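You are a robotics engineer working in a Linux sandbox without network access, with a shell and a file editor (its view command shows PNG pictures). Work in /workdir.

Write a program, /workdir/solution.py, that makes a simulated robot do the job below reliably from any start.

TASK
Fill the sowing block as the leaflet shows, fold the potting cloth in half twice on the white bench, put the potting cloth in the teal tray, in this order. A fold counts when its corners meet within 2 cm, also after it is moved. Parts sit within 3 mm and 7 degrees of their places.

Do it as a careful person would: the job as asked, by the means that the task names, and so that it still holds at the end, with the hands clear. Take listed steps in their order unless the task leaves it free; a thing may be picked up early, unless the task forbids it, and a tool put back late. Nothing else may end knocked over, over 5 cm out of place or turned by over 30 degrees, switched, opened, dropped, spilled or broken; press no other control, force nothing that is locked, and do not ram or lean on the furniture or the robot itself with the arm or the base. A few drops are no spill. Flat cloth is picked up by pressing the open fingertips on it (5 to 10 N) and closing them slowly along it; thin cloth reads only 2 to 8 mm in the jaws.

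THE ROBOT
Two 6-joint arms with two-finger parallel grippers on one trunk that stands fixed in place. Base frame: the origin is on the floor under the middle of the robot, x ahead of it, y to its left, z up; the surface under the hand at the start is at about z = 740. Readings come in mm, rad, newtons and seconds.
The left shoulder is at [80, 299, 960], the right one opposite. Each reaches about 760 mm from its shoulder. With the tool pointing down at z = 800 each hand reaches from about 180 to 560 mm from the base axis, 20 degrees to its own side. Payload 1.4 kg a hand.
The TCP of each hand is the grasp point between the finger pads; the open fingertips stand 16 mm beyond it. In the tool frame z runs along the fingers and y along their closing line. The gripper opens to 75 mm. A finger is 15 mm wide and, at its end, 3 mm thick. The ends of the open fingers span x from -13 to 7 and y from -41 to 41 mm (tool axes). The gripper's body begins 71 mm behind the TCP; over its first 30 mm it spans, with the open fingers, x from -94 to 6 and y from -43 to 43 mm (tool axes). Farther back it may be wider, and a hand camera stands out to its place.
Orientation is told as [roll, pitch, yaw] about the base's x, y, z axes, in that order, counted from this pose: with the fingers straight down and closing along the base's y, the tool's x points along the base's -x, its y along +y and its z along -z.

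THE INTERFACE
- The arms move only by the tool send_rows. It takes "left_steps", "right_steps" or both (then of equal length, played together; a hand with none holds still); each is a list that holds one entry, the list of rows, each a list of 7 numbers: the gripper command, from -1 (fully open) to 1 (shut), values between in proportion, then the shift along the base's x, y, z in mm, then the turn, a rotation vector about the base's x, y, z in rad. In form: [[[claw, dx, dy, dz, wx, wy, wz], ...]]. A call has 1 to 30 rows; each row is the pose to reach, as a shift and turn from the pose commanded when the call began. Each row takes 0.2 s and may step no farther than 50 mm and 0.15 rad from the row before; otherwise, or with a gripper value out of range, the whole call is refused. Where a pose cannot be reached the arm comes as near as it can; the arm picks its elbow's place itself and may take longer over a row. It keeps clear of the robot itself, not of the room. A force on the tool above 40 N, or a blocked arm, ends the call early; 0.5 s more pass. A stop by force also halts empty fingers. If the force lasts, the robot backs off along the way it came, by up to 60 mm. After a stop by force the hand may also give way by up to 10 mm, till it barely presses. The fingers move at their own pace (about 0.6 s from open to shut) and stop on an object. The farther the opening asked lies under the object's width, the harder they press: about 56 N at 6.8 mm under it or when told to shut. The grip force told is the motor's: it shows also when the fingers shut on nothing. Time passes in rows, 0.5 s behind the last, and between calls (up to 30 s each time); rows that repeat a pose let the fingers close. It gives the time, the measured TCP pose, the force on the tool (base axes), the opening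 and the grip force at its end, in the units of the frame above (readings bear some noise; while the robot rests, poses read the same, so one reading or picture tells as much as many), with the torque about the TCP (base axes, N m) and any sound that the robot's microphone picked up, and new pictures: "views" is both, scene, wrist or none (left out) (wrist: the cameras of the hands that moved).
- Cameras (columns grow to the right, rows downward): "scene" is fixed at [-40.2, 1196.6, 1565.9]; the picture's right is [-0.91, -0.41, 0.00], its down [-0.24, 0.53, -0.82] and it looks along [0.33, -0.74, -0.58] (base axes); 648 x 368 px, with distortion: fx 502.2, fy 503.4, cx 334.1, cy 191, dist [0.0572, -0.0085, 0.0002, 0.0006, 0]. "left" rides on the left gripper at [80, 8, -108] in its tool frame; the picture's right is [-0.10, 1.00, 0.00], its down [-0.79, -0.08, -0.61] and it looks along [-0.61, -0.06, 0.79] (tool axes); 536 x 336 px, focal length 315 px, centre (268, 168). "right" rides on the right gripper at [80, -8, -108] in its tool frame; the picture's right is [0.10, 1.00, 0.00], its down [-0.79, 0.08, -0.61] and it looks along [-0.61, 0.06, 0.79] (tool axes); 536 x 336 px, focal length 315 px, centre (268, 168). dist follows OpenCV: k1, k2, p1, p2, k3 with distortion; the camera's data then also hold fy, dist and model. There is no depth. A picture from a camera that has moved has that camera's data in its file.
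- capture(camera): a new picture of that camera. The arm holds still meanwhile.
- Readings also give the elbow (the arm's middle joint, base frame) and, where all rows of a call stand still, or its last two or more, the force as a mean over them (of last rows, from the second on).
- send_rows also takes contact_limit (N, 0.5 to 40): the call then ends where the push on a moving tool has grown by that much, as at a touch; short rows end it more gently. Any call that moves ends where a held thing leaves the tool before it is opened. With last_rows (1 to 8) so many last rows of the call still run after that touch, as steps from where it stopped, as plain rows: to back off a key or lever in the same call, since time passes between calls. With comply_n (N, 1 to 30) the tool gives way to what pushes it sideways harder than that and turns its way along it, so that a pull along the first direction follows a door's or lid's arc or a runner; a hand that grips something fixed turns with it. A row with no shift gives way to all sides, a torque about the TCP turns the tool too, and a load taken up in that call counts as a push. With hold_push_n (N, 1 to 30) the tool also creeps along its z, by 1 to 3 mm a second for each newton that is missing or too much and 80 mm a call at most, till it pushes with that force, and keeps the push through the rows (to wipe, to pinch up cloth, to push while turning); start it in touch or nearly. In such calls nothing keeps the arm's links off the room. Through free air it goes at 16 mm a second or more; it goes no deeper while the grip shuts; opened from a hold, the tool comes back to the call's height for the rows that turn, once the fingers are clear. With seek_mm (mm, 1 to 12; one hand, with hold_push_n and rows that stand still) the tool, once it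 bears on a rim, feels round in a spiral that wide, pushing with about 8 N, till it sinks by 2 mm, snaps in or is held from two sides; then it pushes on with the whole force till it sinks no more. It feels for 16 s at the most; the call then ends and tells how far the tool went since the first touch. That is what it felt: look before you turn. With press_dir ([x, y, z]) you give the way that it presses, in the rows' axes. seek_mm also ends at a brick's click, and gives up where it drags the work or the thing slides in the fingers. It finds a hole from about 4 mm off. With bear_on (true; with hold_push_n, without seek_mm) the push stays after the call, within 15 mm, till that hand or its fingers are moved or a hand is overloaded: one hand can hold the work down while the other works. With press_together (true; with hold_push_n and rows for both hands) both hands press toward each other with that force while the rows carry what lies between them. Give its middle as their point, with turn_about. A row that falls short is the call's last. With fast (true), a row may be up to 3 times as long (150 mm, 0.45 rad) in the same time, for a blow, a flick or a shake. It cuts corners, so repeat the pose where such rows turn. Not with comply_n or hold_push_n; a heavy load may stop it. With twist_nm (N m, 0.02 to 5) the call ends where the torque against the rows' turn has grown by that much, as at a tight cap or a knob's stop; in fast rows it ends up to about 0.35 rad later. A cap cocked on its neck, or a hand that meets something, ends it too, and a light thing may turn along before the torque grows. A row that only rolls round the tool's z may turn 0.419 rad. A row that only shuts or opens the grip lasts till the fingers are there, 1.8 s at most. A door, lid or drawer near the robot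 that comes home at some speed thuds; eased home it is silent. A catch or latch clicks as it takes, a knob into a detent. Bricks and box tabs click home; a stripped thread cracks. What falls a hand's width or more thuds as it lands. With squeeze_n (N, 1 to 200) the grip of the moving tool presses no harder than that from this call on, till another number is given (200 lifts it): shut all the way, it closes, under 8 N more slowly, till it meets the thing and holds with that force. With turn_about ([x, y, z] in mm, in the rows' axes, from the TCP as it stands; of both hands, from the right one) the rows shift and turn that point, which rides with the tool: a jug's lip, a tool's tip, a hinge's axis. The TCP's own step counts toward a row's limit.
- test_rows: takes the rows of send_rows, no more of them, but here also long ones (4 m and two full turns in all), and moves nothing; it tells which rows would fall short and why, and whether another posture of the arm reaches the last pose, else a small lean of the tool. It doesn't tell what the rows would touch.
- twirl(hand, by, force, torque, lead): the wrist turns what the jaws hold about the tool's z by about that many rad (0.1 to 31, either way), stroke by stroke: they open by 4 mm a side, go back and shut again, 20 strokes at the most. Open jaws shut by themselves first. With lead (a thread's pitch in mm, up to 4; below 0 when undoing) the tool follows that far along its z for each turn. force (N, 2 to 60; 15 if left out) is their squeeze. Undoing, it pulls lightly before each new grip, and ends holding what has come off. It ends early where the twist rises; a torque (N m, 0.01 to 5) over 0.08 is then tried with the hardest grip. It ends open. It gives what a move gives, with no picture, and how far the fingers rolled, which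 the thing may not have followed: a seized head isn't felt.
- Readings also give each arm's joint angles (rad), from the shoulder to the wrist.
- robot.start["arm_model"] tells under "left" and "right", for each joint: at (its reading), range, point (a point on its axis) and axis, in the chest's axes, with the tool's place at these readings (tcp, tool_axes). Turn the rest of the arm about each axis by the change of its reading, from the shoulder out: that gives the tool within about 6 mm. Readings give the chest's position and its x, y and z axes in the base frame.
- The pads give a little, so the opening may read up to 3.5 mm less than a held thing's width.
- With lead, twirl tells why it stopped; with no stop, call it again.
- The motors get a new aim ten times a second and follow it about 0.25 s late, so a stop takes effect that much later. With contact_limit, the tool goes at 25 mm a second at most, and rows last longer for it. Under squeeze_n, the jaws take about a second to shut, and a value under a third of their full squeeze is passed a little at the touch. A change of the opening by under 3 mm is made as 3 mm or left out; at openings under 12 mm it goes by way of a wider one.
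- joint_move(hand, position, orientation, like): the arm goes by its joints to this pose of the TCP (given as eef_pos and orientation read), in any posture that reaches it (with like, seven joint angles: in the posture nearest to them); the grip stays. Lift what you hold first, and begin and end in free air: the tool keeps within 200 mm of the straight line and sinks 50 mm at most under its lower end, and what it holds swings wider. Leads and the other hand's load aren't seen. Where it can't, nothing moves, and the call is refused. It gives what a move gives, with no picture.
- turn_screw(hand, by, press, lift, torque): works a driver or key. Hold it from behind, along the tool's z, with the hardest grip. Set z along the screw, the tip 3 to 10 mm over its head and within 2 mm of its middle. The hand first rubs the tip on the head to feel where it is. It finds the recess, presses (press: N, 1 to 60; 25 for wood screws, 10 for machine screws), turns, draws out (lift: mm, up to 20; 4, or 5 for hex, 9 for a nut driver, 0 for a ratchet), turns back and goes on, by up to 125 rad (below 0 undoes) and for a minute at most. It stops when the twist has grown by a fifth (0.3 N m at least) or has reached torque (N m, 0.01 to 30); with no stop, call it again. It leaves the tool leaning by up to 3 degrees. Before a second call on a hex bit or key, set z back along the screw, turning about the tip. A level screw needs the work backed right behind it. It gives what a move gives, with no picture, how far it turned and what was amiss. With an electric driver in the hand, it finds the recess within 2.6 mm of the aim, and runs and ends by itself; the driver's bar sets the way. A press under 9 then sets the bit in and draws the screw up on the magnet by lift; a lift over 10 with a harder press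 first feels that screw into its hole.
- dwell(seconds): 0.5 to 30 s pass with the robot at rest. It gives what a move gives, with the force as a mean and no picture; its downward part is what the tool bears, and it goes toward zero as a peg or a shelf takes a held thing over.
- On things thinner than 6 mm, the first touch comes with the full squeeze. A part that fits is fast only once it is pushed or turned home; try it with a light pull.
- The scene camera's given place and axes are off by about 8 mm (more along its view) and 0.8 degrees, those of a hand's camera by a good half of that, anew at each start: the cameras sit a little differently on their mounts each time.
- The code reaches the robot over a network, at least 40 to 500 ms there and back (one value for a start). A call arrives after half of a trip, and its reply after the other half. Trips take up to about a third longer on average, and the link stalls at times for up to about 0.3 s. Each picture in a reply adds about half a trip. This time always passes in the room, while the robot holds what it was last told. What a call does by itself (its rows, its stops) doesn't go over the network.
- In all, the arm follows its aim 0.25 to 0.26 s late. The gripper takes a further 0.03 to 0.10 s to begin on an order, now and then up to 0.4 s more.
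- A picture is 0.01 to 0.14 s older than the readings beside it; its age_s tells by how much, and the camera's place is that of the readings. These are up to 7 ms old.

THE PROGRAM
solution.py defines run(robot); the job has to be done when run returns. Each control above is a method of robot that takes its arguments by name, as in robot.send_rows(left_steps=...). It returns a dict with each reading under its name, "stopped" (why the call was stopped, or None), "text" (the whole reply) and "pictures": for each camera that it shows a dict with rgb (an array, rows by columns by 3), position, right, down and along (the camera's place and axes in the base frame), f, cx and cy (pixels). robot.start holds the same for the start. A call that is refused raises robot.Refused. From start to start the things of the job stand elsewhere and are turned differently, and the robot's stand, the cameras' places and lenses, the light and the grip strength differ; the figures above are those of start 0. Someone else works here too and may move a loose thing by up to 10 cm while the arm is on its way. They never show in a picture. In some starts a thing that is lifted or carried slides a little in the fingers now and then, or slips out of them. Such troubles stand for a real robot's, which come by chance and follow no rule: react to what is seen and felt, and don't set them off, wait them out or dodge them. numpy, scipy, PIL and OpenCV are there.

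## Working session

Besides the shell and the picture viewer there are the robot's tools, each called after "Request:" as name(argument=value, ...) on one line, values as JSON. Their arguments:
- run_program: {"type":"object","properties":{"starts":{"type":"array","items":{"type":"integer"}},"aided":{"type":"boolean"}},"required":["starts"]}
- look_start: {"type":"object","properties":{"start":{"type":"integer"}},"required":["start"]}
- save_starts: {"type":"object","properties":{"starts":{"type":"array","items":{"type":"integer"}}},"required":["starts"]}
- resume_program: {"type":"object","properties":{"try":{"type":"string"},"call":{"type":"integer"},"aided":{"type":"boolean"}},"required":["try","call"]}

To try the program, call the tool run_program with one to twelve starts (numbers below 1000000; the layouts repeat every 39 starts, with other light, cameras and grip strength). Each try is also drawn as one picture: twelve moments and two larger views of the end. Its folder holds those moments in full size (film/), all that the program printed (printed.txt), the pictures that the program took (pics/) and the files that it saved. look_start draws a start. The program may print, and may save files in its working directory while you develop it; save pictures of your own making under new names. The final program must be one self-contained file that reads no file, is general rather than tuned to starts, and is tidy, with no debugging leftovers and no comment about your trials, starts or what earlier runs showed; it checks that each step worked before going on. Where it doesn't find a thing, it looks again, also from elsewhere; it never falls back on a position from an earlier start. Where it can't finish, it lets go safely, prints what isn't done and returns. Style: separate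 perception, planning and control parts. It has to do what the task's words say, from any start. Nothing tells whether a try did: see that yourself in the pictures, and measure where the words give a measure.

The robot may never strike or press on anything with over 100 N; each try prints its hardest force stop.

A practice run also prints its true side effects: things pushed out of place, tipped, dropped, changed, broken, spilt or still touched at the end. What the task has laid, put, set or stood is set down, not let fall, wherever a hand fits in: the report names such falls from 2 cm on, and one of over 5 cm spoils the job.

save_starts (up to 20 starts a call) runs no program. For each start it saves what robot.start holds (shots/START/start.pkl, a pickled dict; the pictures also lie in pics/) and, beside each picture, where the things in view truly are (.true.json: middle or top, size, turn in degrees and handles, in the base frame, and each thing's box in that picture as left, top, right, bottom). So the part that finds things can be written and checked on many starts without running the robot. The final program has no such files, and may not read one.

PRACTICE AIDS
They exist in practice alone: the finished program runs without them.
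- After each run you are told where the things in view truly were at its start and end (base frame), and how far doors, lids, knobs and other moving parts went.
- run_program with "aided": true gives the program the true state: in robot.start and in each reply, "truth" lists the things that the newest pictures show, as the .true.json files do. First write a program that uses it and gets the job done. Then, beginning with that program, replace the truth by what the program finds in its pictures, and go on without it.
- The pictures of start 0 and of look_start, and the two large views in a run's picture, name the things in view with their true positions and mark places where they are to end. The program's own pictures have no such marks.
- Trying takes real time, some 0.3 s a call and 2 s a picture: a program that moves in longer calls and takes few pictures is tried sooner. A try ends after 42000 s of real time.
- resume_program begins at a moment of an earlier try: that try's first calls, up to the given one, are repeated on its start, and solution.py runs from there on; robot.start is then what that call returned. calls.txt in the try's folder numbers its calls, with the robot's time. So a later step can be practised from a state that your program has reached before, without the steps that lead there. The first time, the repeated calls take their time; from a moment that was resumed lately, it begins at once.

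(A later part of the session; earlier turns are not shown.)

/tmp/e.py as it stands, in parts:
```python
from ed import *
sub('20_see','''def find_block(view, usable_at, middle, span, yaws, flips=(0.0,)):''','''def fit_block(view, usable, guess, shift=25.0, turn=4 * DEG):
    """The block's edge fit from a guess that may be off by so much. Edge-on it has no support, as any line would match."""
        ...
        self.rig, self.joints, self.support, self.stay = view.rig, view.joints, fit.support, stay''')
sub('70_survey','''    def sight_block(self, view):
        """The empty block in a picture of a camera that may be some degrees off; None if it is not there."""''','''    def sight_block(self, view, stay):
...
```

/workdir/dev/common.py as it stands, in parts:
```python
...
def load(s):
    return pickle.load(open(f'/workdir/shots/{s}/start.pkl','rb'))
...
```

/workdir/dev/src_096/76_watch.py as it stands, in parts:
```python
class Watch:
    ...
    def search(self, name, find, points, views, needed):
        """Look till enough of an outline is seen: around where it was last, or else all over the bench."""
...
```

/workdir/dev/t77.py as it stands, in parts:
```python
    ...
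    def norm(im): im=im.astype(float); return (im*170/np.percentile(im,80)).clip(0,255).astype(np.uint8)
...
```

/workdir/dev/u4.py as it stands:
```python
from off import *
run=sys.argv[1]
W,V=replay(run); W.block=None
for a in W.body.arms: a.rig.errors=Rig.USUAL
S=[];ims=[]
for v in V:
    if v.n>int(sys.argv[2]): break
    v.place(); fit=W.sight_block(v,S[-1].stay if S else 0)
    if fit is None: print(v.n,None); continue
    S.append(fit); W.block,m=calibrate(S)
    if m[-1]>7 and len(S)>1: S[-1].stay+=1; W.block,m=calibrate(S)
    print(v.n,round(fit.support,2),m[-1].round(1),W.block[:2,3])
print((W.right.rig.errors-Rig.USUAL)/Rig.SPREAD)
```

```bash
cd /workdir; cat src/78_fold.py src/64_press.py src/90_run.py
```

```text
class Folding:
    """Folds the cloth twice and takes it to the tray."""

    HOLDING, STAGGER = 0.7, 15.0

    def __init__(self, workplace):
        self.workplace, self.body, self.watch = workplace, workplace.body, Watch(workplace)
        self.arms, self.rigs = self.body.arms, [arm.rig for arm in self.body.arms]
        self.cloth, self.holders, self.hauls = None, [], 0

    def find(self, outline=None, frame=None):
        """See where the cloth is now: as expected in a new shape or frame, or else as it was."""
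        expected = [] if frame is None else [(outline or self.cloth.outline, frame)]
        self.cloth = self.watch.find_cloth(*expected, (self.cloth.outline, self.cloth.frame))

    def hover(self, courses, gaps):
        """Bring the hands above the cloth, one after the other, and down to the second pose of their courses."""
        for arm in self.arms:
            if len(courses) > 1 or arm not in courses:
                self.workplace.park(arm)
        for (arm, course), gap in zip(courses.items(), gaps):
            self.body.travel(arm, arm.rig.joints_for(course[0]), gap)
        if not self.body.follow_all({arm: course[1:2] for arm, course in courses.items()}, 20, rest=1):
            raise Setback("the hands do not get down to the cloth")
        if not self.watch.unmoved(courses, self.cloth):
            raise Setback("the cloth is not where it was")

    def carry(self, courses, step, **options):
        """Move the hands that have gripped the cloth, and check that they still have it."""
        self.holders = list(courses)
        done = self.body.follow_all(courses, step, **options)
        if min(arm.gap for arm in courses) < self.HOLDING:
            raise Setback("the cloth is not in the fingers")
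        if not done and not self.body.follow_all({arm: course[-1:] for arm, course in courses.items()}, step / 2, **options):
            raise Setback("the hands are stopped on their way")

    def let_go(self, gap=25.0):
        arms, self.holders = self.holders, []
        self.body.play({arm: arm.wanted[None] for arm in arms}, dict.fromkeys(arms, gap), rest=1, touching=True)
        self.body.follow_all({arm: leaving(arm.goal) for arm in arms}, 12)

    def back_off(self):
        """Lower and let go whatever the hands still have of the cloth, and raise them."""
        if self.holders:
            drop = min(apply(arm.goal, Hand.TIP * UP)[2] for arm in self.holders) - Tray.RIM - 5
            self.body.follow_all({arm: [shifted(arm.goal, -max(drop, 0) * UP)] for arm in self.holders}, 12, touching=True)
            self.let_go()
        self.body.follow_all({arm: [shifted(arm.goal, max(CARRY_HEIGHT + 15 - arm.goal[2, 3], 0) * UP)] for arm in self.arms}, 15)

    def persist(self, step, complaint):
        """Repeat a step, which is told the number of the attempt, till it tells that it is done."""
        for attempt in range(9):
            try:
                if step(attempt):
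                    return
            except Setback as setback:
                say('SETBACK',setback); SHOT('setback')  # DEV
                self.back_off()
                self.find()
        raise Failure(complaint)

    def check_corners(self):
        if self.cloth.stagger > self.STAGGER:
            raise Failure("the corners of the cloth do not meet")

    def slide(self, goal, leeway):
        """Take the cloth toward a place and yaw, as far as an arm can, and see where it has got to.

        Where it would brush against things, it is only turned, or only taken to where there is room for that.
        """
        site, place = self.watch.site, place_of(self.cloth.frame)
        roomy = site.roomy_place(place, np.linalg.norm(self.cloth.outline.half) + 30)
        for aim, slack in ((goal, leeway), ([*roomy, goal[2]], [25, 25, leeway[2]]), ([*roomy, place[2]], leeway)):
            slide, strain = best_slide(site, self.rigs, self.cloth, np.array(aim), np.array(slack))
            if strain < 1.7:
                break
        say('slide',self.rigs.index(slide.rig),round(strain,1),np.round(goal/np.array([1,1,DEG])),np.round(slide.values/[1,1,DEG,1,1,DEG,DEG,DEG]))  # DEV
        if strain > 2.5:
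            raise Failure("no hand can shift the cloth")
        arm = self.arms[self.rigs.index(slide.rig)]
        ends = slide.tools(slide.values, np.array([0.0, 1.0]))
        tools = slide.tools(slide.values, np.linspace(0, 1, len(poses_between(*ends, 7, 0.06)) + 1))
        self.hover({arm: shifted(tools[0], np.outer([110, 45], UP))}, [Hand.OPEN])
        press = Press.onto(self.body, {arm: tools[0]}, 6)
        press.slide(arm, tools)
        press.ease()
        self.back_off()
        self.find(frame=frame_at(slide.values, slide.values[2]))
        SHOT('slid')  # DEV

    def worth_sliding(self, strain, goal, leeway):
        """Whether the cloth should go to a better place, rather than be worked on with this strain."""
        off = goal - place_of(self.cloth.frame)
        return strain > 2 or (np.abs([*off[:2], wrap(off[2])]) > leeway).any()

    def drape(self, drape):
        def courses(stations):
            return dict(zip(self.arms, drape.tools(drape.values, stations)))

        self.hover(courses(drape.STATIONS[:2]), [drape.GAP] * 2)
        Press.onto(self.body, {arm: course[0] for arm, course in courses(drape.STATIONS[2:3]).items()}, drape.FORCE).pinch_up()
        lift = drape.between(2, (12,))
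        self.carry(courses(lift[:1]), 8, touching=True, rest=1)
        self.carry(courses(np.r_[lift[1:], drape.between(3, (22,))]), 45)
        self.carry(courses(drape.between(4, (3, 3, 4, 12, 3))), 45)
        self.let_go()

    def fold_once(self):
        def step(attempt):
            drape = Drape(self.watch.site, self.rigs, self.cloth)
            strain = drape.plan()
            say('drape',round(strain,1),np.round(drape.values/np.r_[1,1,[DEG]*11]).astype(int).tolist())  # DEV
            if strain > 1 + min(0.2 * attempt, 1) or abs(place_of(self.cloth.frame)[2]) > 13 * DEG:
                self.slide(np.array([max(self.watch.edge + 180, 460), -40, 0]), [15, 100, 8 * DEG])
            else:
                self.drape(drape)
                self.find(Cloth.STRIP, drape.strip)
                SHOT('fold')  # DEV
            return self.cloth.outline is Cloth.STRIP

        self.cloth = self.watch.survey()
        SHOT('start')  # DEV
        self.persist(step, "the open cloth does not get folded")
        self.check_corners()

    def flip(self, flip):
        def courses(first, last):
            return {arm: flip.tools(flip.values, hand)[first:last + 1] for hand, arm in enumerate(self.arms)}

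        self.hover(courses(flip.ABOVE, flip.NEAR), [pinch.gap for pinch in flip.PINCHES])
        press = Press.onto(self.body, {arm: course[0] for arm, course in courses(flip.ON, flip.ON).items()}, flip.FORCE)
        SHOT('press')  # DEV
        press.pinch({arm: partial(flip.closing, hand) for hand, arm in enumerate(self.arms)})
        self.carry(courses(flip.RAISED, flip.RAISED), 20, touching=True, rest=1)
        SHOT('pinched')  # DEV
        self.carry(courses(flip.RISING, flip.HANGING), 20, rest=1)
        for station in (flip.OVER, flip.DOWN):
            self.carry(courses(station, station), 12, rest=1)
            flip.plan_end(self.watch.far_end(flip.ends(flip.values)[1]))
            say('end',np.round(place_of(flip.far)/[1,1,DEG],1),np.round(flip.values[[10,11,12,19,20,21]]/DEG)); SHOT('in')  # DEV
        self.carry(courses(flip.DOWN, flip.LAID), 15, rest=1)
        SHOT('laid')  # DEV
        self.holders = []
        self.body.follow_all(courses(flip.OPENED, flip.OPENED), 6, dict.fromkeys(self.arms, flip.OPENING), touching=True, rest=1)
        self.body.follow_all(courses(flip.STROKED, flip.STROKED), 8, touching=True, rest=1)
        press = Press(self.body, {arm: course[0] for arm, course in courses(flip.PRESSED, flip.PRESSED).items()}, flip.FORCE)
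        SHOT('under')  # DEV
        press.ease()
        self.body.follow_all(courses(flip.CLEAR, flip.CLEAR), 15)

    def fold_again(self):
        def step(attempt):
            flip = Flip(self.watch.site, self.rigs, self.cloth)
            strain = flip.plan() if abs(wrap(place_of(self.cloth.frame)[2] - goal[2])) < 20 * DEG else np.inf
            say('flip',round(strain,1),strain<99 and np.round(flip.values/np.r_[1,1,DEG,1,[DEG]*18]).astype(int).tolist())  # DEV
            if strain > 0.8 + 0.15 * attempt and self.worth_sliding(strain, goal, leeway):
                self.slide(goal, leeway)
            else:
                self.flip(flip)
                self.find(Cloth.PACKET, flip.packet)
                SHOT('fold')  # DEV
            return self.cloth.outline is Cloth.PACKET

        goal, leeway = Flip(self.watch.site, self.rigs, self.cloth).best_place(), [12, 12, 5 * DEG]
        self.persist(step, "the cloth does not get folded a second time")
        self.check_corners()

    def haul(self, haul):
        arm, tools = self.workplace.right, haul.tools(haul.values)
        self.hover({arm: tools[:haul.ON]}, [haul.GAP])
        on, shut = tools[[haul.ON, haul.SHUT]]
        self.body.follow(arm, [shifted(on, 5 * UP)], 10, rest=1)
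        self.body.settle(arm, shifted(on, 5 * UP), Hand.TIP * UP, 1.5, 2)
        self.body.follow(arm, [on], 5, touching=True)
        closing = nudged(on, np.outer(np.linspace(0.1, 1, 10), twist_between(on, shut)))
        SHOT('beak')  # DEV
        self.body.play({arm: arm.rig.joints_for(closing)}, {arm: 0.0}, rest=4, touching=True, squeeze_n=5)
        self.holders, self.hauls = [arm], self.hauls + 1
        if self.body.grip(arm, 0.0) < haul.THINNEST:
            raise Setback("the fold is not in the fingers")
        SHOT('gripped')  # DEV
        self.carry({arm: tools[haul.RAISED:haul.OVER]}, 12)
        self.carry({arm: tools[haul.OVER:]}, 12)
        SHOT('in')  # DEV
        self.let_go(haul.OPENING)

    def pat(self):
        arm, pat = self.workplace.right, Pat(self.watch.site, self.rigs[1], self.cloth)
        if pat.plan() < 2:
            tools = pat.tools(pat.values)
            self.hover({arm: tools}, [pat.GAP])
            Press.onto(self.body, {arm: tools[-1]}, pat.FORCE).ease()
            self.back_off()
        SHOT('patted')  # DEV

    def put_away(self):
        def step(attempt):
            if self.watch.in_tray(self.cloth):
                self.pat()
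                return True
            haul = Haul(self.watch.site, self.rigs[1], self.cloth, deeper=2.5 * min(self.hauls, 4))
            strain = haul.plan()
            say('haul',round(strain,1),np.round(haul.values/np.r_[1,1,DEG,1,[DEG]*5]).astype(int).tolist())  # DEV
            goal, leeway = Haul(self.watch.site, self.rigs[1], self.cloth).best_place(), [20, 20, 6 * DEG]
            if strain > 1 + min(0.25 * attempt, 1) and self.worth_sliding(strain, goal, leeway):
                self.slide(goal, leeway)
            else:
                self.haul(haul)
                self.find(frame=haul.ends(haul.values)[1])
                SHOT('tray')  # DEV
            return False

        self.persist(step, "the cloth does not get into the tray")
        self.check_corners()


class Press:
    """Fingertips that bear on cloth with a set force, from tool poses on it."""

    NARROW, SQUEEZE, JAMMED = 18.0, 7.0, 6.3

    def __init__(self, body, tools, force):
        self.body, self.force = body, force
        self.joints = {arm: arm.rig.joints_for(tool) for arm, tool in tools.items()}
        self.bear(force, rest=2)

    @classmethod
    def onto(cls, body, tools, force):
        """Come straight down to the tool poses first."""
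        above = {arm: shifted(tool, 10 * UP) for arm, tool in tools.items()}
        body.follow_all({arm: [tool] for arm, tool in above.items()}, 10, rest=1)
        for arm, tool in above.items():
            body.settle(arm, tool, Hand.TIP * UP, 1.0, 4)
        body.follow_all({arm: [tool] for arm, tool in tools.items()}, 6, touching=True)
        return cls(body, tools, force)

    def bear(self, force, gaps=None, rest=0):
        ways = {arm: np.linspace(arm.wanted, joints + arm.bearing(joints, force), 6)[1:] for arm, joints in self.joints.items()}
        self.body.play(ways, gaps, rest, touching=True)

    def slide(self, arm, tools, gap=None):
        """Take the cloth along through closely spaced tool poses."""
        way = arm.rig.joints_for(tools)
        way += self.joints[arm] - way[0]
        done = self.body.play({arm: way + arm.bearing(way, self.force)}, None if gap is None else {arm: gap}, rest=2, touching=True)
        self.joints[arm] = way[-1] if done else arm.joints
        return done

    def close(self, courses, gaps):
        """Bring the fingers slowly to new gaps; courses give each arm's tool poses for a list of gaps.

        The cloth shifts in the fingers as it buckles, which may end a call; then they go on.
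        """
        for _ in range(4):
            count = max(1, int(max(abs(arm.opening - gap) for arm, gap in gaps.items()) / 4))
            ways = {arm: arm.rig.joints_for(courses[arm](np.linspace(arm.opening, gap, count + 1)[1:])) for arm, gap in gaps.items()}
            done = self.body.play({arm: way + arm.bearing(way, self.force) for arm, way in ways.items()}, gaps, 3, True, squeeze_n=200)
            self.joints.update({arm: arm.rig.joints_for(courses[arm]([gap if done else arm.gap]))[0] for arm, gap in gaps.items()})
            if done:
                break
            self.bear(self.force, {arm: arm.gap for arm in gaps}, rest=1)

    def pinch_up(self):
        """Push up a ridge between the fingers, stop pressing and shut them gently.

        Cloth that is still pinned under a fingertip would jump out of the shutting jaws and throw up a wrinkle.
        """
        standing = {arm: lambda gaps, tool=arm.rig.tool(joints): np.tile(tool, (len(gaps), 1, 1)) for arm, joints in self.joints.items()}
        self.close(standing, dict.fromkeys(self.joints, self.NARROW))
        self.ease()
        for _ in range(3):
            if self.body.play({arm: arm.wanted[None] for arm in self.joints}, dict.fromkeys(self.joints, 0.0), 3, True, squeeze_n=self.SQUEEZE):
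                break
        say('  pinch',[a.gap for a in self.joints])  # DEV

    def pinch(self, courses):
        """Shut the fingers on the cloth and stop pressing. Jaws that a crosswise piece of it holds apart let go of that and shut again."""
        self.close(courses, dict.fromkeys(courses, 0.0))
        for _ in range(3):
            jammed = [arm for arm in courses if arm.gap > self.JAMMED]
            say('  pinch',[a.gap for a in courses])  # DEV
            if not jammed:
                break
            for gap in (24.0, 0.0):
                self.close(courses, dict.fromkeys(jammed, gap))
        self.ease()

    def ease(self):
        """Stop pressing, and stay over the spot where friction has held the fingertips."""
        for arm, joints in self.joints.items():
            tool = arm.rig.tool(joints)
            self.joints[arm] = arm.rig.joints_for(shifted(tool, (apply(arm.pose, Hand.TIP * UP) - apply(tool, Hand.TIP * UP)) * [1, 1, 0]))
        self.bear(0.0)


def run(robot):
    workplace = Workplace(robot)
    filling, folding = Filling(workplace), Folding(workplace)
    steps = {"fill the sowing block": (filling.run, filling.back_off),
             "fold the cloth in half": (folding.fold_once, folding.back_off),
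             "fold it in half again": (folding.fold_again, folding.back_off),
             "put the cloth in the teal tray": (folding.put_away, folding.back_off)}
    for count, (step, back_off) in enumerate(steps.values()):
        try:
            step()
        except Exception as trouble:
            say('FAILED',traceback.format_exc())  # DEV
            print(f"Stopped: {trouble}. Not done: {'; '.join(list(steps)[count:])}.")
            back_off()
            break
    else:
        print("Done: the block is filled, and the cloth lies in the tray, folded twice.")
    for arm in workplace.body.arms:
        workplace.park(arm)
```

```bash
cd /workdir/dev; sed -i "s/sub('20_see'/sub('20_see.py'/; s/sub('70_survey'/sub('70_survey.py'/" /tmp/e.py; PYTHONPATH=. python3 /tmp/e.py; time python3 u4.py 096_start145 50 | tail -9;  python3 u4.py 096_start137 46 | tail -8
```

```text
26 0.63 1.6 [559.37 394.  ]
29 0.63 1.8 [559.35 394.53]
32 0.63 1.0 [559.06 395.03]
35 0.64 1.6 [558.98 394.84]
38 0.67 1.7 [559.04 394.64]
41 0.7 2.2 [558.97 394.65]
44 0.75 2.4 [558.96 394.51]
48 0.53 3.8 [558.98 394.56]
[ 0.44 -0.17  0.22 -0.04 -0.69  0.09 -0.03 -0.08  0.07  0.32  0.01  0.19 -0.06 -0.33 -0.24  0.26  1.13 -0.05 -0.92  0.51  0.63  0.03]
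26 0.7 1.9 [619.18 308.34]
29 0.64 1.9 [618.42 311.43]
32 0.65 1.7 [618.67 312.63]
35 0.64 3.0 [619.1  312.76]
38 0.66 3.7 [619.37 312.88]
41 0.71 2.1 [619.18 312.32]
44 0.69 1.9 [619.25 312.5 ]
[ 1.22 -0.35  0.06 -0.74 -0.77 -0.19 -0.43  0.24 -0.01  1.12 -1.24 -0.2  -0.36 -0.2   0.34  0.6   1.62 -0.11 -1.5   0.53  0.46  0.01]
real	0m32.197s
user	0m46.438s
sys	0m0.479s
```

```bash
cd /workdir/dev; sed -n '/SHOT start/,$p' ../runs/096_start126/log.txt | grep -v settle | cut -c1-190
```

```text
[430 649s] SHOT start 430 238,183,2 241,-141,1 584,-144,1 581,180,1 top 3 g 0.0 0.0
[430 649s] RESULT O start 0 at 413 20 1 | -173,165 -174,-159 169,-166 169,158
[430 649s] OFFS O 1 2 3 1 -1 | 1 1 2 3 3 | 0 2 1 2 0 | 1 2 2 2 2
[430 649s] drape 0.1 [308, -15, 1, 13, 12, 13, 12, 0, 0, 9, 5, 20, 20]
[438 670s]   unmoved 0 30
[445 683s]   pinch [2.5, 2.5]
[461 718s]   search potting cloth (array([382.79, -19.8 ,   1.05]), np.float64(1.0), np.float64(2.2))
[462 718s] SHOT fold 461 462,149,1 462,-174,1 465,-177,3 458,146,3 top 18 g 24.5 0.0
[462 718s] RESULT S fold 5 at 383 -20 1 | 82,167 76,-156 79,-159 78,164
[462 718s] OFFS S -2 -2 7 0 -2 | 6 3 0 -1 0 | 1 -4 -3 -1 8 | 2 1 0 0 0
[462 718s] flip inf False
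[462 718s] slide 0 0.1 [496. -84.  93.] [392.  29.  92.  29. -81. -40.  22.  12.]
[467 740s]   unmoved 0 12
[485 776s]   search potting cloth (array([390.24,  72.93,  41.84]), np.float64(0.7), np.float64(7.8))
[494 788s]   search potting cloth (array([401.72,  59.36,  39.1 ]), np.float64(0.9), np.float64(6.7))
[494 788s] SHOT slid 494 370,233,1 545,26,1 548,30,2 369,228,3 top 31 g 75.0 0.0
[494 788s] RESULT S slid 5 at 402 59 39 | 85,155 90,-116 95,-115 81,152
[494 788s] OFFS S - 1 3 -3 1 | -6 -6 -5 -3 -1 | 0 -1 4 4 -10 | -18 -10 -22 -33 -
[494 788s] flip inf False
[494 788s] slide 1 0.1 [496. -84.  93.] [496. -85.  93. -39.  16.  -1.   5.   5.]
[498 794s]   unmoved 2 17
[515 825s]   search potting cloth (array([485.99, -79.82,  90.42]), np.float64(0.95), np.float64(4.4))
[515 825s] SHOT slid 515 325,7,1 622,5,1 622,10,2 330,2,3 top 24 g 75.0 0.4
[515 825s] RESULT S slid 7 at 486 -80 90 | 88,160 84,-137 89,-137 83,155
[515 825s] OFFS S - -3 1 -1 3 | -3 -3 -4 -2 0 | 1 -1 1 1 -2 | 2 -4 -12 -17 -20
[515 825s] flip 0.3 [326, 6, 0, -81, 0, 0, 30, 4, -13, 27, 4, -24, 30, 0, 0, 18, -2, 0, 17, -1, -27, 17]
[523 847s]   unmoved 0 35
[527 852s] SHOT press 527 328,6,1 622,5,1 622,10,2 333,2,3 top 24 g 47.9 44.6
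[528 856s]   pinch [7.0, 4.2]
[530 861s]   pinch [4.2, 4.2]
[532 863s] SHOT pinched 532 364,2,16 624,1,1 624,6,2 363,0,20 top 45 g 4.0 4.0
[538 871s]   far end [ 3. -1. -3. -1.  3. 11. 11. 13. 15. 15. 11. 11. 12. 16. 20.]
[538 871s] end [466.8  -5.6   5.7] [  4. -24.  30.  -2. -24.  18.]
[538 871s] SHOT in 538 334,3,104 466,-9,1 466,-4,2 335,1,108 top 137 g 3.8 4.0
[543 876s]   far end [ 1.  0. -2.  0.  1. -3. -2. -1. -2. nan -2.  0. -1. -3. -5.]
[543 876s] end [469.   -7.1   2.6] [  5. -23.  31.  -2. -24.  18.]
[543 876s] SHOT in 543 396,-16,63 466,-9,1 466,-4,2 397,-17,67 top 92 g 3.8 4.0
[544 879s] SHOT laid 544 428,-15,12 468,-9,1 468,-4,3 430,-16,16 top 35 g 3.6 4.0
[547 885s] SHOT under 547 494,-14,24 483,-12,1 484,-7,2 497,-21,23 top 33 g 29.8 30.0
[559 906s]   search potting cloth (array([417.46, -85.42,  -8.24]), np.float64(1.0), np.float64(2.4))
[560 906s] SHOT fold 559 506,-13,9 484,-12,1 484,-7,3 507,-19,9 top 33 g 29.8 0.0
[560 906s] RESULT P fold 27 at 417 -85 -8 | 77,84 55,82 55,87 79,79
[560 906s] OFFS P -1 -1 0 2 4 | -1 3 -1 0 1 | 4 4 1 -2 -8 | -6 3 2 2 -2
[569 919s]   search teal tray (array([ 489.04, -358.66,   78.69]), np.float64(1.0), np.float64(3.4))
[569 919s] haul 9.0 [417, -85, -8, 21, 3, -46, 20, 35, 24]
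[569 919s] slide 1 0.1 [531. -88.  82.] [531. -89.  82.  -5. -18. -54.  10.  17.]
[573 930s]   unmoved 0 21
[588 960s]   search potting cloth (array([ 515.18, -100.09,   79.12]), np.float64(1.0), np.float64(2.0))
[588 960s] SHOT slid 588 446,-6,9 445,-26,1 440,-26,3 452,-4,9 top 32 g 29.8 0.0
[588 960s] RESULT P slid 26 at 515 -100 79 | 79,86 60,83 59,88 82,80
[588 960s] OFFS P 0 -2 -1 1 2 | -2 2 -1 0 2 | 5 3 0 -3 -8 | -6 2 1 0 0
[597 973s]   search teal tray (array([ 489.67, -358.79,   78.66]), np.float64(1.0), np.float64(3.7))
[597 973s] haul 1.7 [515, -100, 79, 2, 4, 7, 6, 37, 21]
[597 973s] slide 1 0.1 [540. -90.  80.] [537. -92.  80.   5. -12. -43.  13.  18.]
[601 981s]   unmoved 0 22
[617 1007s]   search potting cloth (array([519.34, -99.01,  79.13]), np.float64(1.0), np.float64(2.1))
[617 1007s] SHOT slid 617 449,-5,9 449,-26,1 444,-25,3 456,-3,9 top 32 g 29.8 0.0
[617 1007s] RESULT P slid 26 at 519 -99 79 | 79,87 58,83 58,88 82,80
[617 1007s] OFFS P 0 -2 0 1 2 | -2 2 -1 0 3 | 5 4 1 -2 -8 | -6 2 2 0 0
[626 1020s]   search teal tray (array([ 489.06, -358.62,   78.73]), np.float64(1.0), np.float64(3.4))
[626 1020s] haul 1.6 [519, -99, 79, 2, 4, 7, 6, 37, 21]
[626 1020s] slide 1 0.1 [545. -91.  78.] [543. -92.  78.  13. -17. -55.  16.  21.]
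[630 1028s]   unmoved 0 21
[646 1055s]   search potting cloth (array([524.48, -95.04,  78.03]), np.float64(1.0), np.float64(1.9))
[646 1055s] SHOT slid 646 457,-1,9 456,-22,1 451,-21,3 463,1,9 top 32 g 29.8 0.0
[646 1055s] RESULT P slid 26 at 524 -95 78 | 78,86 57,82 57,87 81,80
[646 1055s] OFFS P 1 -1 0 1 2 | -1 3 0 0 2 | 4 4 1 -1 -7 | -4 3 2 1 0
[655 1068s]   search teal tray (array([ 489.7 , -359.25,   78.57]), np.float64(1.0), np.float64(3.6))
[655 1068s] haul 1.2 [524, -95, 78, 2, 3, 7, 6, 38, 21]
[659 1076s]   unmoved 1 20
[661 1078s] SHOT beak 661 457,-1,9 456,-22,1 451,-21,3 463,1,9 top 32 g 29.8 42.0
[663 1083s] SETBACK the fold is not in the fingers
[664 1083s] SHOT setback 663 457,0,9 456,-21,1 451,-20,3 463,2,9 top 32 g 29.8 0.9
[677 1105s]   search potting cloth (array([524.81, -95.95,  77.64]), np.float64(1.0), np.float64(1.8))
[686 1118s]   search teal tray (array([ 489.02, -358.68, -101.37]), np.float64(1.0), np.float64(3.6))
[686 1118s] haul 0.9 [525, -96, 78, 2, 3, 6, 6, 38, 21]
[690 1126s]   unmoved 1 21
[692 1129s] SHOT beak 692 457,0,9 456,-21,1 451,-20,3 463,1,9 top 32 g 29.8 42.9
[694 1133s] SETBACK the fold is not in the fingers
[695 1133s] SHOT setback 694 457,2,9 456,-19,1 452,-18,3 464,3,9 top 33 g 29.8 0.0
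[709 1160s]   search potting cloth (array([523.54, -95.13,  76.19]), np.float64(1.0), np.float64(1.8))
[718 1174s]   search teal tray (array([ 489.55, -358.68,   78.61]), np.float64(1.0), np.float64(3.7))
[718 1174s] haul 0.8 [524, -95, 76, 2, 4, 7, 6, 39, 21]
[723 1185s]   unmoved 1 21
[725 1188s] SHOT beak 725 458,3,9 457,-19,1 452,-18,3 464,4,9 top 32 g 29.8 42.9
[727 1192s] SETBACK the fold is not in the fingers
[728 1192s] SHOT setback 727 458,4,9 457,-17,1 452,-16,3 465,5,9 top 33 g 29.8 0.0
[741 1214s]   search potting cloth (array([522.83, -93.59,  75.12]), np.float64(1.0), np.float64(1.8))
[750 1227s]   search teal tray (array([ 488.97, -358.79,   78.69]), np.float64(1.0), np.float64(3.5))
[750 1227s] haul 0.8 [523, -94, 75, 2, 4, 6, 5, 40, 21]
[754 1237s]   unmoved 1 21
[756 1240s] SHOT beak 756 459,5,9 457,-16,1 452,-15,3 465,6,9 top 32 g 29.8 42.9
[758 1244s] SETBACK the fold is not in the fingers
[759 1244s] SHOT setback 758 460,9,9 458,-12,1 453,-11,3 466,10,9 top 33 g 29.8 0.0
[772 1267s]   search potting cloth (array([523.34, -89.59,  74.83]), np.float64(0.95), np.float64(2.2))
[781 1279s]   search teal tray (array([ 489.11, -358.4 ,   78.71]), np.float64(1.0), np.float64(3.5))
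[781 1279s] haul 0.8 [523, -90, 75, 2, 4, 6, 5, 40, 21]
[785 1289s]   unmoved 1 20
[787 1292s] SHOT beak 787 460,10,9 458,-12,1 453,-10,3 466,11,9 top 32 g 29.8 42.9
[789 1297s] SETBACK the fold is not in the fingers
[790 1297s] SHOT setback 789 461,15,9 459,-7,1 454,-5,3 467,16,9 top 32 g 29.8 0.0
[803 1319s]   search potting cloth (array([523.62, -83.55,  74.15]), np.float64(1.0), np.float64(2.0))
[812 1332s]   search teal tray (array([ 489.64, -358.9 ,   78.6 ]), np.float64(1.0), np.float64(3.7))
[812 1332s] haul 0.8 [524, -84, 74, 2, 4, 4, 4, 40, 21]
[816 1342s]   unmoved 1 21
[818 1345s] SHOT beak 818 461,16,9 459,-6,1 454,-4,3 468,17,9 top 32 g 29.8 42.0
[820 1349s] SETBACK the fold is not in the fingers
[821 1349s] SHOT setback 820 462,22,9 460,1,1 456,2,3 469,23,9 top 33 g 29.8 0.0
[834 1372s]   search potting cloth (array([523.58, -77.84,  72.98]), np.float64(1.0), np.float64(2.0))
[834 1372s] FAILED Traceback (most recent call last):
  File "solution.py", line 2675, in run
    step()
    ~~~~^^
  File "solution.py", line 2662, in put_away
    self.persist(step, "the cloth does not get into the tray")
    ~~~~~~~~~~~~^^^^^^^^^^^^^^^^^^^^^^^^^^^^^^^^^^^^^^^^^^^^^^
  File "solution.py", line 2509, in persist
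    raise Failure(complaint)
<run_path>.Failure: the cloth does not get into the tray

[836 1377s] END
```

```bash
cd /workdir; cat src/76_watch.py src/28_seecloth.py
```

```text
class Watch:
    """Keeps track of the cloth, the tray and the bench's front edge with the right camera."""

    AREA = grid_of(np.arange(190, 760, 30), np.arange(-620, 200, 30), [BENCH])

    def __init__(self, workplace):
        self.workplace, self.body, self.arm = workplace, workplace.body, workplace.right
        self.edge, self.tray = TRUNK_HALF[0], None

    @property
    def site(self):
        return Site(self.edge, self.workplace.block, self.tray.frame @ pose_of((BENCH - Cloth.TOP) * UP))

    def chart(self, views, height=Cloth.TOP + 1):
        block = apply(self.workplace.block, Block.hull())
        return Chart([(view, self.workplace.usable(view) * view.free_of([block, *view.other])) for view in views], height)

    def look_over(self, points, count, taken=()):
        workplace, arm = self.workplace, self.arm
        workplace.park(workplace.left)
        postures = workplace.lookouts[arm].covering(points, 0.0, count, [view.joints for view in taken], steep=1.0)
        return [workplace.look_from(arm, joints) for joints in shortest_tour(arm.joints, postures)]

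    def search(self, name, find, points, views, needed):
        """Look till enough of an outline is seen: around where it was last, or else all over the bench."""
        for _ in range(4):
            views += self.look_over(points, 3, views)
            trace = find(views)
            say('  search',name,trace and (place_of(trace.frame)/[1,1,DEG],trace.seen,round(trace.misfit,1)))  # DEV
            if trace is not None and trace.seen >= needed:
                return trace
            points = self.AREA if trace is None else trace.points
        if trace is None or trace.seen < 0.5:
            raise Failure(f"the {name} was not found")
        return trace

    def find_tray(self, views=()):
        def find(views):
            chart = self.chart(views, Tray.RIM)
            return chart.find(chart.teal, Tray.OUTER, self.edge)

        self.tray = self.search("teal tray", find, self.AREA if self.tray is None else self.tray.points, list(views), 0.7)

    def find_cloth(self, *guesses):
        """The cloth, which is expected as one of these pairs of an outline and a frame."""
        def find(views):
            chart = self.chart(views)
            traces = [chart.find(chart.cloth, outline, self.edge, None if outline is Cloth.OPEN else heading(frame[:3, 0]))
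                      for outline, frame in guesses]
            return min(filter(None, traces), key=lambda trace: trace.misfit, default=None)

        outline, frame = guesses[0]
        cloth = self.search("potting cloth", find, apply(frame, outline.points * 1.15), [], 0.85)
        if cloth.misfit > 8:
            raise Failure("the cloth lies crumpled")
        return cloth

    def survey(self):
        """Find the edge and the tray; gives the open cloth."""
        views = self.look_over(self.AREA, 4)
        views += self.look_over(self.AREA[(self.AREA[:, 0] < 380) & (self.AREA[:, 1] > -400)], 2, views)
        self.edge = self.chart(views).front_edge()
        self.find_tray(views)
        chart = self.chart(views)
        cloth = chart.find(chart.cloth, Cloth.OPEN, self.edge)
        return self.find_cloth((Cloth.OPEN, frame_at([450, 0], 0) if cloth is None else cloth.frame))

    def in_tray(self, cloth):
        self.find_tray()
        return (np.abs(apply(np.linalg.inv(self.tray.frame), cloth.points)[:, :2]) < Tray.INNER + 12).all()

    def far_end(self, frame):
        """The frame at the open corner of the strip's far end, which is expected near this one, seen past the holding hands."""
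        chart = self.chart([self.body.look(arm) for arm in self.body.arms])
        end = chart.fit(chart.cloth, Cloth.END, frame @ pose_of([*-Cloth.END.half, 0]))
        say('  far end',np.round(end.offsets))  # DEV
        if np.isnan(end.offsets[:10].reshape(2, 5)).sum(1).max() > 3:
            return frame
        hem, side = np.nan_to_num(end.offsets[[[3, 4], [5, 6]]]).mean(1)
        return end.frame @ pose_of([*Cloth.END.half + [hem, side], 0])

    def unmoved(self, arms, cloth):
        """Whether the hovering hands' cameras show the cloth where it was traced. Raised folds hide what is behind them."""
        normals, height = cloth.outline.normals @ cloth.frame[:3, :3].T, cloth.outline.height
        verdicts = []
        for view in map(self.body.look, arms):
            chart, rays = self.chart([view]), cloth.points - view.camera[:3, 3]
            hidden = np.maximum((rays * normals).sum(1, keepdims=True), 0) * height / -rays[:, 2:]
            inside, outside = cloth.points - (9 + height / 3) * normals, cloth.points + (12 + hidden) * normals
            wrong = np.r_[chart.at(chart.bare, inside) > 0.5, chart.at(chart.cloth, outside) > 0.8]
            verdicts.extend(wrong[chart.at(chart.seen, np.r_[inside, outside]) > 0.99])
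        say('  unmoved',sum(verdicts),len(verdicts))  # DEV
        return sum(verdicts) < max(3, 0.15 * len(verdicts))


# ======================================================================================================
# Perception: the bench from above, the cloth and the tray
# ======================================================================================================

class Chart:
    """Pictures laid onto a level plane: how much each spot looks like cloth, like the tray and like the bare bench.

    sights are pairs of a view and a mask of its usable pixels. Close and steep rays count most.
    """

    CELL = 2.0
    SPOTS = grid_of(np.arange(120, 860, CELL), np.arange(-720, 360, CELL)).reshape(370, 540, 2)

    def __init__(self, sights, height):
        spots = np.dstack([self.SPOTS, np.full(self.SPOTS.shape[:2], height)])
        total, weight = 0.0, 1e-12
        for view, usable in sights:
            pixels, rays = view.project(spots), view.camera[:3, 3] - spots
            share = (sample(usable, pixels) > 0.99) * (300 / np.linalg.norm(rays, axis=2))**6 * unit(rays)[..., 2]**12
            colours = np.dstack([soft(view.red, 0.05, 0.38), soft(-view.red, 0.1, 0.4),
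                                 soft(np.hypot(view.red, view.blue), 0.16, 0.08) * soft(view.light, 0.2, 0.35)])
            total, weight = total + share[..., None] * sample(colours, pixels), weight + share
        self.cloth, self.teal, self.bare = cv2.split((total / weight[..., None]).astype(np.float32))
        self.seen = (weight > 1e-7).astype(np.float32)

    def at(self, layer, points):
        return sample(layer, ((points[..., :2] - self.SPOTS[0, 0]) / self.CELL)[..., ::-1])

    def largest(self, mask):
        """The places of the mask's largest patch."""
        count, labels, stats, _ = cv2.connectedComponentsWithStats(cv2.morphologyEx(mask.astype(np.uint8), cv2.MORPH_OPEN, np.ones((3, 3))))
        return self.SPOTS[labels == 1 + stats[1:, cv2.CC_STAT_AREA].argmax()] if count > 1 else np.zeros((0, 2))

    def borders(self, layer, points, normals, reach=30):
        """How far out along its normal from each point the layer ends; not a number where that is not seen."""
        steps = np.arange(-reach, reach) + 0.5
        across = np.cross(normals, UP)[:, None, None] * np.array([-4, 0, 4])[:, None, None]
        lines = points[:, None, None] + normals[:, None, None] * steps[:, None] + across
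        values, seen = self.at(layer, lines).mean(1), self.at(self.seen, lines).min(1) > 0.99
        first = ((values < 0.5) | ~seen).argmax(1)
        near = np.abs(np.arange(len(steps)) + 0.5 - first[:, None]) < 4
        offsets = first - 4 + (values * near).sum(1) - reach
        return np.where((first >= 4) & (seen | ~near).all(1), offsets, np.nan)

    def fit(self, layer, outline, frame):
        """Move a level frame till the outline lies on the layer's border."""
        slopes = np.c_[outline.normals[:, :2], np.cross(outline.points, outline.normals)[:, 2] / 100]
        for reach in (50, 40, 30):
            offsets = self.borders(layer, apply(frame, outline.points), outline.normals @ frame[:3, :3].T, reach)
            known = ~np.isnan(offsets)
            step = least_squares(lambda step: np.r_[slopes[known] @ step - offsets[known], step / 20], np.zeros(3), loss="soft_l1", f_scale=2).x
            frame = frame @ pose_of([*step[:2], 0], about(2, step[2] / 100))
        return Trace(outline, frame, offsets - slopes @ step)

    def find(self, layer, outline, edge, yaw=None):
        """The outline fitted to the layer's largest patch on the bench, turned about as given or else as fits best."""
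        places = self.largest((layer > 0.7) & (self.SPOTS[..., 0] > edge))
        if len(places) * self.CELL**2 < 6000:
            return None
        middle, _, angle = cv2.minAreaRect(places.astype(np.float32))
        yaws = angle * DEG + np.arange(4) * np.pi / 2
        if yaw is not None:
            yaws = [yaws[np.abs(wrap(yaws - yaw)).argmin()]]
        return min((self.fit(layer, outline, frame_at(middle, turn)) for turn in yaws), key=lambda trace: trace.misfit)

    def front_edge(self):
        """The x of the bench's front edge, as far as the robot's trunk leaves it in sight."""
        band = np.abs(self.SPOTS[0, :, 1] + 150) < 350
        bare, seen = (layer[:, band].sum(1) for layer in (self.bare, self.seen * (1 - self.teal)))
        gain = np.cumsum(0.35 * seen - bare)[self.SPOTS[:, 0, 0] < 400]
        return max(self.SPOTS[gain.argmax(), 0, 0], TRUNK_HALF[0])


@dataclass
class Trace:
    """An outline where it was seen, with how far the border lies outside each of its stations."""

    outline: Outline
    frame: np.ndarray
    offsets: np.ndarray

    @property
    def seen(self):
        return np.mean(~np.isnan(self.offsets))

    @property
    def misfit(self):
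        return np.mean(np.minimum(np.nan_to_num(np.abs(self.offsets), nan=10), 20))

    @property
    def stagger(self):
        """How far the layers of folded cloth are shifted along the fold, told by its length on the side of the corners."""
        sides = np.nan_to_num(self.offsets).reshape(4, 5)
        return abs((sides[1] + sides[3, ::-1])[:3].max())

    @property
    def points(self):
        return apply(self.frame, self.outline.points + self.outline.normals * np.nan_to_num(self.offsets)[:, None])
```

```bash
cd /workdir/dev; cat > u6.py <<'E'
import re,sys,glob,numpy as np
rows=[]
for r in sys.argv[1:]:
  for d in sorted(glob.glob(f'/workdir/runs/{r}_start*')):
    s=int(d.split('start')[1]); last=None; kind=None; sl=None
    for l in open(d+'/log.txt'):
        m=re.search(r'SHOT (\w+) \d+ ((?:\S+ ){4})top (\d+)',l)
        if m:
            C=np.array([[float(x) for x in c.split(',')] for c in m.group(2).split()]); top=int(m.group(3))
        m=re.search(r'\] slide (\d) ([\d.]+) \[(.*?)\] \[(.*?)\]',l)
        if m: sl=(int(m.group(1)),float(m.group(2)),np.array(m.group(3).split(),float),np.array(m.group(4).split(),float))
        m=re.search(r'RESULT (\w) (\w+) (\d+) at (\S+) (\S+) (\S+)',l)
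        if m:
            at=np.array(m.groups()[3:],float); L=np.linalg.norm(C[0]-C[1])
            if m.group(1)=='S' and m.group(2)=='slid':
                I=lambda a:' '.join('%d'%x for x in a)
                rows.append((s%39,f'{r}_{s} L{s%39} {"LR"[sl[0]]} {sl[1]} from {I(last[0])} aim {I(sl[3][:3])} spot {I(sl[3][3:6])} got {I(at-sl[3][:3])} dlen {L-last[1]:.0f} mis {last[2]}>{m.group(3)}'))
            last=(at,L,m.group(3))
for r in sorted(rows,key=lambda x:x[0]): print(r[1])
E
python3 u6.py 095 096
```

```text
096_117 L0 L 0.1 from 382 -32 0 aim 337 -57 89 spot 15 132 -90 got -14 -30 -20 dlen 0 mis 7>6
096_117 L0 R 1.5 from 323 -87 69 aim 498 -127 87 spot -18 -34 -7 got -10 -1 3 dlen 0 mis 6>7
095_41 L2 R 1.3 from 386 -36 3 aim 501 -67 91 spot -32 -77 -12 got 0 3 -4 dlen -0 mis 6>7
096_119 L2 R 1.3 from 381 -37 1 aim 501 -61 91 spot -34 -63 -7 got -3 -2 -3 dlen -0 mis 7>7
095_82 L4 R 0.8 from 377 -35 1 aim 505 -57 88 spot -25 -88 -18 got 3 3 -2 dlen -1 mis 8>8
095_84 L6 L 0.1 from 378 -29 0 aim 330 -50 90 spot 16 126 -100 got -9 -25 -16 dlen -1 mis 7>7
095_84 L6 R 0.1 from 321 -75 74 aim 492 -135 91 spot -26 -35 -7 got -11 3 3 dlen -0 mis 7>7
095_85 L7 R 0.1 from 383 -63 0 aim 503 -72 89 spot -25 -92 -21 got 1 0 -2 dlen -1 mis 5>6
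096_126 L9 L 0.1 from 383 -20 1 aim 392 29 92 spot 29 -81 -40 got 10 30 -53 dlen -52 mis 5>5
096_126 L9 R 0.1 from 402 59 39 aim 496 -85 93 spot -39 16 -1 got -10 5 -3 dlen 26 mis 5>7
095_88 L10 R 1.2 from 381 -38 1 aim 513 -88 90 spot -39 -34 0 got -3 1 -9 dlen -0 mis 8>8
096_127 L10 R 1.0 from 384 -37 2 aim 511 -82 90 spot -39 -38 0 got 3 2 -8 dlen 0 mis 7>7
096_135 L18 R 0.2 from 383 -75 2 aim 436 -132 90 spot -39 -7 0 got 11 -2 -24 dlen 0 mis 6>10
096_135 L18 R 0.3 from 447 -134 66 aim 423 -139 87 spot 54 93 0 got 2 4 -6 dlen 0 mis 10>10
096_141 L24 L 0.0 from 381 -22 1 aim 396 24 90 spot 15 -80 -87 got 2 36 -36 dlen -11 mis 5>6
096_141 L24 R 0.7 from 398 60 54 aim 495 -90 90 spot -35 2 6 got -5 11 1 dlen 5 mis 6>5
096_143 L26 L 0.9 from 380 18 0 aim 467 57 90 spot 0 -81 -86 got -2 14 -19 dlen -5 mis 6>7
096_143 L26 R 0.1 from 465 71 71 aim 498 -66 91 spot -38 12 -2 got -1 15 1 dlen -1 mis 7>6
095_66 L27 L 0.1 from 382 27 -1 aim 402 79 92 spot 16 -127 -82 got 31 24 -22 dlen -25 mis 9>9
095_66 L27 R 0.1 from 433 103 70 aim 499 -60 92 spot -39 1 0 got -4 12 1 dlen 6 mis 9>9
096_144 L27 L 0.1 from 378 32 0 aim 388 85 92 spot 32 -81 -34 got -11 34 -43 dlen -9 mis 7>6
096_144 L27 R 0.1 from 377 119 49 aim 499 -58 92 spot -39 -4 0 got -8 8 0 dlen 6 mis 6>7
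095_68 L29 R 0.1 from 380 -38 2 aim 503 -62 91 spot -29 -81 -16 got 3 0 -3 dlen -0 mis 8>9
095_73 L34 R 0.1 from 380 -44 1 aim 497 -129 91 spot -39 -34 0 got 9 7 -13 dlen 0 mis 7>7
096_151 L34 R 0.1 from 381 -38 2 aim 493 -121 88 spot -39 -45 0 got 1 0 -6 dlen -1 mis 7>6
095_74 L35 R 0.9 from 382 -38 2 aim 505 -58 91 spot -26 -90 -19 got 0 0 -2 dlen 0 mis 7>6
095_75 L36 R 0.1 from 379 -49 2 aim 487 -143 86 spot -39 -50 0 got 7 13 -15 dlen -0 mis 7>8
095_76 L37 R 0.1 from 382 -64 2 aim 484 -103 89 spot -29 -94 -16 got 5 2 -2 dlen -1 mis 7>7
095_77 L38 R 0.1 from 374 -31 4 aim 490 -81 89 spot -39 -62 0 got 4 5 -9 dlen 0 mis 24>24
096_155 L38 R 0.1 from 380 -34 3 aim 502 -78 91 spot -38 -55 -3 got 6 5 -9 dlen -1 mis 7>7
```

```bash
cd /workdir/dev; cat dry.sh; grep -l "layouts.pkl" *.py; ls -t t*.py | head -12 | tr '\n' ' '; python3 -c "
import pickle; L=pickle.load(open('layouts.pkl','rb')); print(type(L),len(L)); print(L[9])" | cut -c1-600; for f in $(grep -l "layouts.pkl" $(ls -t t*.py) | head -1); do cat $f; done; nproc
```

```text
#!/bin/bash
cd /workdir/dev; echo "$@" | tr ' ' '\n' | xargs -P 2 -I{} sh -c 'K=drape,flip,haul,slide,pat OMP_NUM_THREADS=1 OPENBLAS_NUM_THREADS=1 python3 fake.py {} > /tmp/fk_{}.txt 2>&1'
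python3 - "$@" <<'P'
import re,sys
for i in sys.argv[1:]:
    t=open(f'/tmp/fk_{i}.txt').read()
    for w,k in (('drape','D'),('flip','F')): t=re.sub(w+r' ([\d.]+) \[([^,]*),([^,]*),([^,]*),[^\]]*\]',k+r'\1(\2\3\4)',t)
    t=re.sub(r'haul (\d\d+\.\d|[3-9]\.\d) \[[^\]]*\] \|','',t); t=re.sub(r'flip inf False \||CLOSE [\d ]* (10|9) \|','',t)
    t=re.sub(r'slide (\d) ([\d.]+) \[[^\]]*\] \[[^\]]*\]',r's\1:\2',t)
    print(re.sub(r' +',' ',t.strip().replace(',',''))[-300:])
P
fake.py
t42.py
t44.py
t47.py
t61.py
t92.py
t99.py t98.py t97.py t96.py t95.py t74.py t84.py t94.py t93.py t92.py t91.py t90.py <class 'dict'> 39
{'edge': 153.0, 'C': array([[ 238.,  183.,  742.],
       [ 241., -141.,  741.],
       [ 584., -144.,  741.],
       [ 581.,  180.,  741.]]), 'block': [547.0, 344.0, -95.0], 'tray': [490.0, -358.0, -101.0], 'leaflet': None}
import sys; sys.path.insert(0,'/workdir/dev')
from common import *
import os; os.chdir('/tmp')
from lib import *
L=pickle.load(open('/workdir/dev/layouts.pkl','rb'))
for n in range(39):
    l=L[n]; C=l['C']; T=truth(n); P=np.concatenate([np.linspace(C[i],C[(i+1)%4],80) for i in range(4)])
    def d(t,half):
        q=np.abs(apply(np.linalg.inv(frame_at(t[:2],t[2]*DEG)),P)[:,:2])-half
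        return round(np.where((q<0).all(1),q.max(1),np.linalg.norm(np.maximum(q,0),axis=1)).min())
    print(f"{n}:tray {l['tray'] and d(l['tray'],[121,111])}/{l['tray'] and d(l['tray'],[111,121])} blk {d(l['block'],Block.HALF)} top {T.get('potting cloth',{}).get('top_z',0)-740:.0f}",end=' | ')
2
```

```bash
cd /workdir/dev; cat fake.py
```

```text
"""dry run of solution.py with a perfect robot and an ideal cloth"""
import sys,os,numpy as np,pickle; sys.path.insert(0,'/workdir'); from common import *
LAY=pickle.load(open('/workdir/dev/layouts.pkl','rb')); os.makedirs('/tmp/fk',exist_ok=True); os.chdir('/tmp/fk')
import solution as S
class Fake:
    Refused=ValueError
    def __init__(s,n):
        s.start=dict(load(n)); s.T=truth(n); s.start['truth']=list(s.T.values()); s.t=0
        s.P={a:S.read_pose(s.start,a) for a in ('left','right')}; s.g={a:75. for a in s.P}; s.k={a:S.Kinematics(s.start,a) for a in s.P}; s.wr=999
    def reply(s):
        r=dict(stopped=None,text='',time_s=s.t,truth=list(s.T.values()),pictures={})
        for a,P in s.P.items(): r.update({a+'_eef_pos':P[:3,3].tolist(),a+'_orientation':Rot.from_matrix(P[:3,:3]@S.about(1,-np.pi)).as_euler('xyz').tolist(),a+'_finger_gap':max(s.g[a],2.),a+'_contact_force':[0,0,0]})
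        return r
    def send_rows(s,**k):
        ways={}
        for a in s.P:
            if a+'_steps' in k:
                rows=np.array(k[a+'_steps'][0]); d=np.diff(np.r_[np.zeros((1,6)),rows[:,1:]],axis=0); R=Rot.from_rotvec(np.r_[np.zeros((1,3)),rows[:,4:]])
                assert np.linalg.norm(d[:,:3],axis=1).max()<=50.01 and (R[1:]*R[:-1].inv()).magnitude().max()<=.1501,('step',a,np.linalg.norm(d[:,:3],axis=1).max(),(R[1:]*R[:-1].inv()).magnitude().max())
                ways[a]=S.nudged(s.P[a],rows[:,1:]); s.P[a]=ways[a][-1]; s.g[a]=(1-rows[-1,0])*37.5; n=len(rows)
        d=S.room_between(*[S.arm_balls(s.k[a],s.k[a].inverse(ways.get(a,s.P[a][None]))) for a in s.P]); s.wr=min(s.wr,d.min()); d.min()<10 and print("CLOSE",S._CLOCK[0],d.argmin(),n,round(d.min()),end=" |")
        s.t+=n*.2+.5; return s.reply()
    def dwell(s,seconds): s.t+=seconds; return s.reply()
    def test_rows(s,**k): return dict(text='fine')
    def capture(s,camera): return dict(pictures={camera:s.start['pictures'][camera]})
if __name__=='__main__':
    tr=lambda o,f:S.Trace(o,f,np.zeros(20)); um=S.Watch.unmoved
    S.Watch.find_cloth=lambda s,g,*r:(s.look_over(S.apply(g[1],g[0].points),1),tr(*g))[1]; S.Watch.find_tray=lambda s,v=():None; S.Watch.unmoved=lambda *a:True; S.Watch.far_end=lambda s,f:f
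    S.say=lambda *a: print(*a,end=' |') if str(a[0]).strip().startswith(tuple(os.environ.get('K','haul,slide,STOP').split(','))) else None
    for n in map(int,sys.argv[1:]):
        l=LAY[n%39]; C=l['C']; c=C.mean(0); t=l['tray'] or [c[0],c[1]-320,-90]
        def survey(s): s.edge=max(160,l['edge']); s.tray=tr(S.Tray.OUTER,S.frame_at(t[:2],t[2]*S.DEG)); return tr(S.Cloth.OPEN,S.frame_at(c,S.heading(C[0]+C[3]-C[1]-C[2])-np.pi/2))
        S.Watch.survey=survey; S._CLOCK[:]=0,0; r=S.Recorder(Fake(n)); W=S.Workplace(r); W.block=S.pose_of([*l['block'][:2],768],S.about(2,l['block'][2]*S.DEG)); print(n,np.round(t),end=' ')
        try: F=S.Folding(W); F.fold_once(); F.fold_again(); F.put_away()
        except S.Failure as e: print('FAIL',e,end='')
        print(round(S._CLOCK[1]))
```

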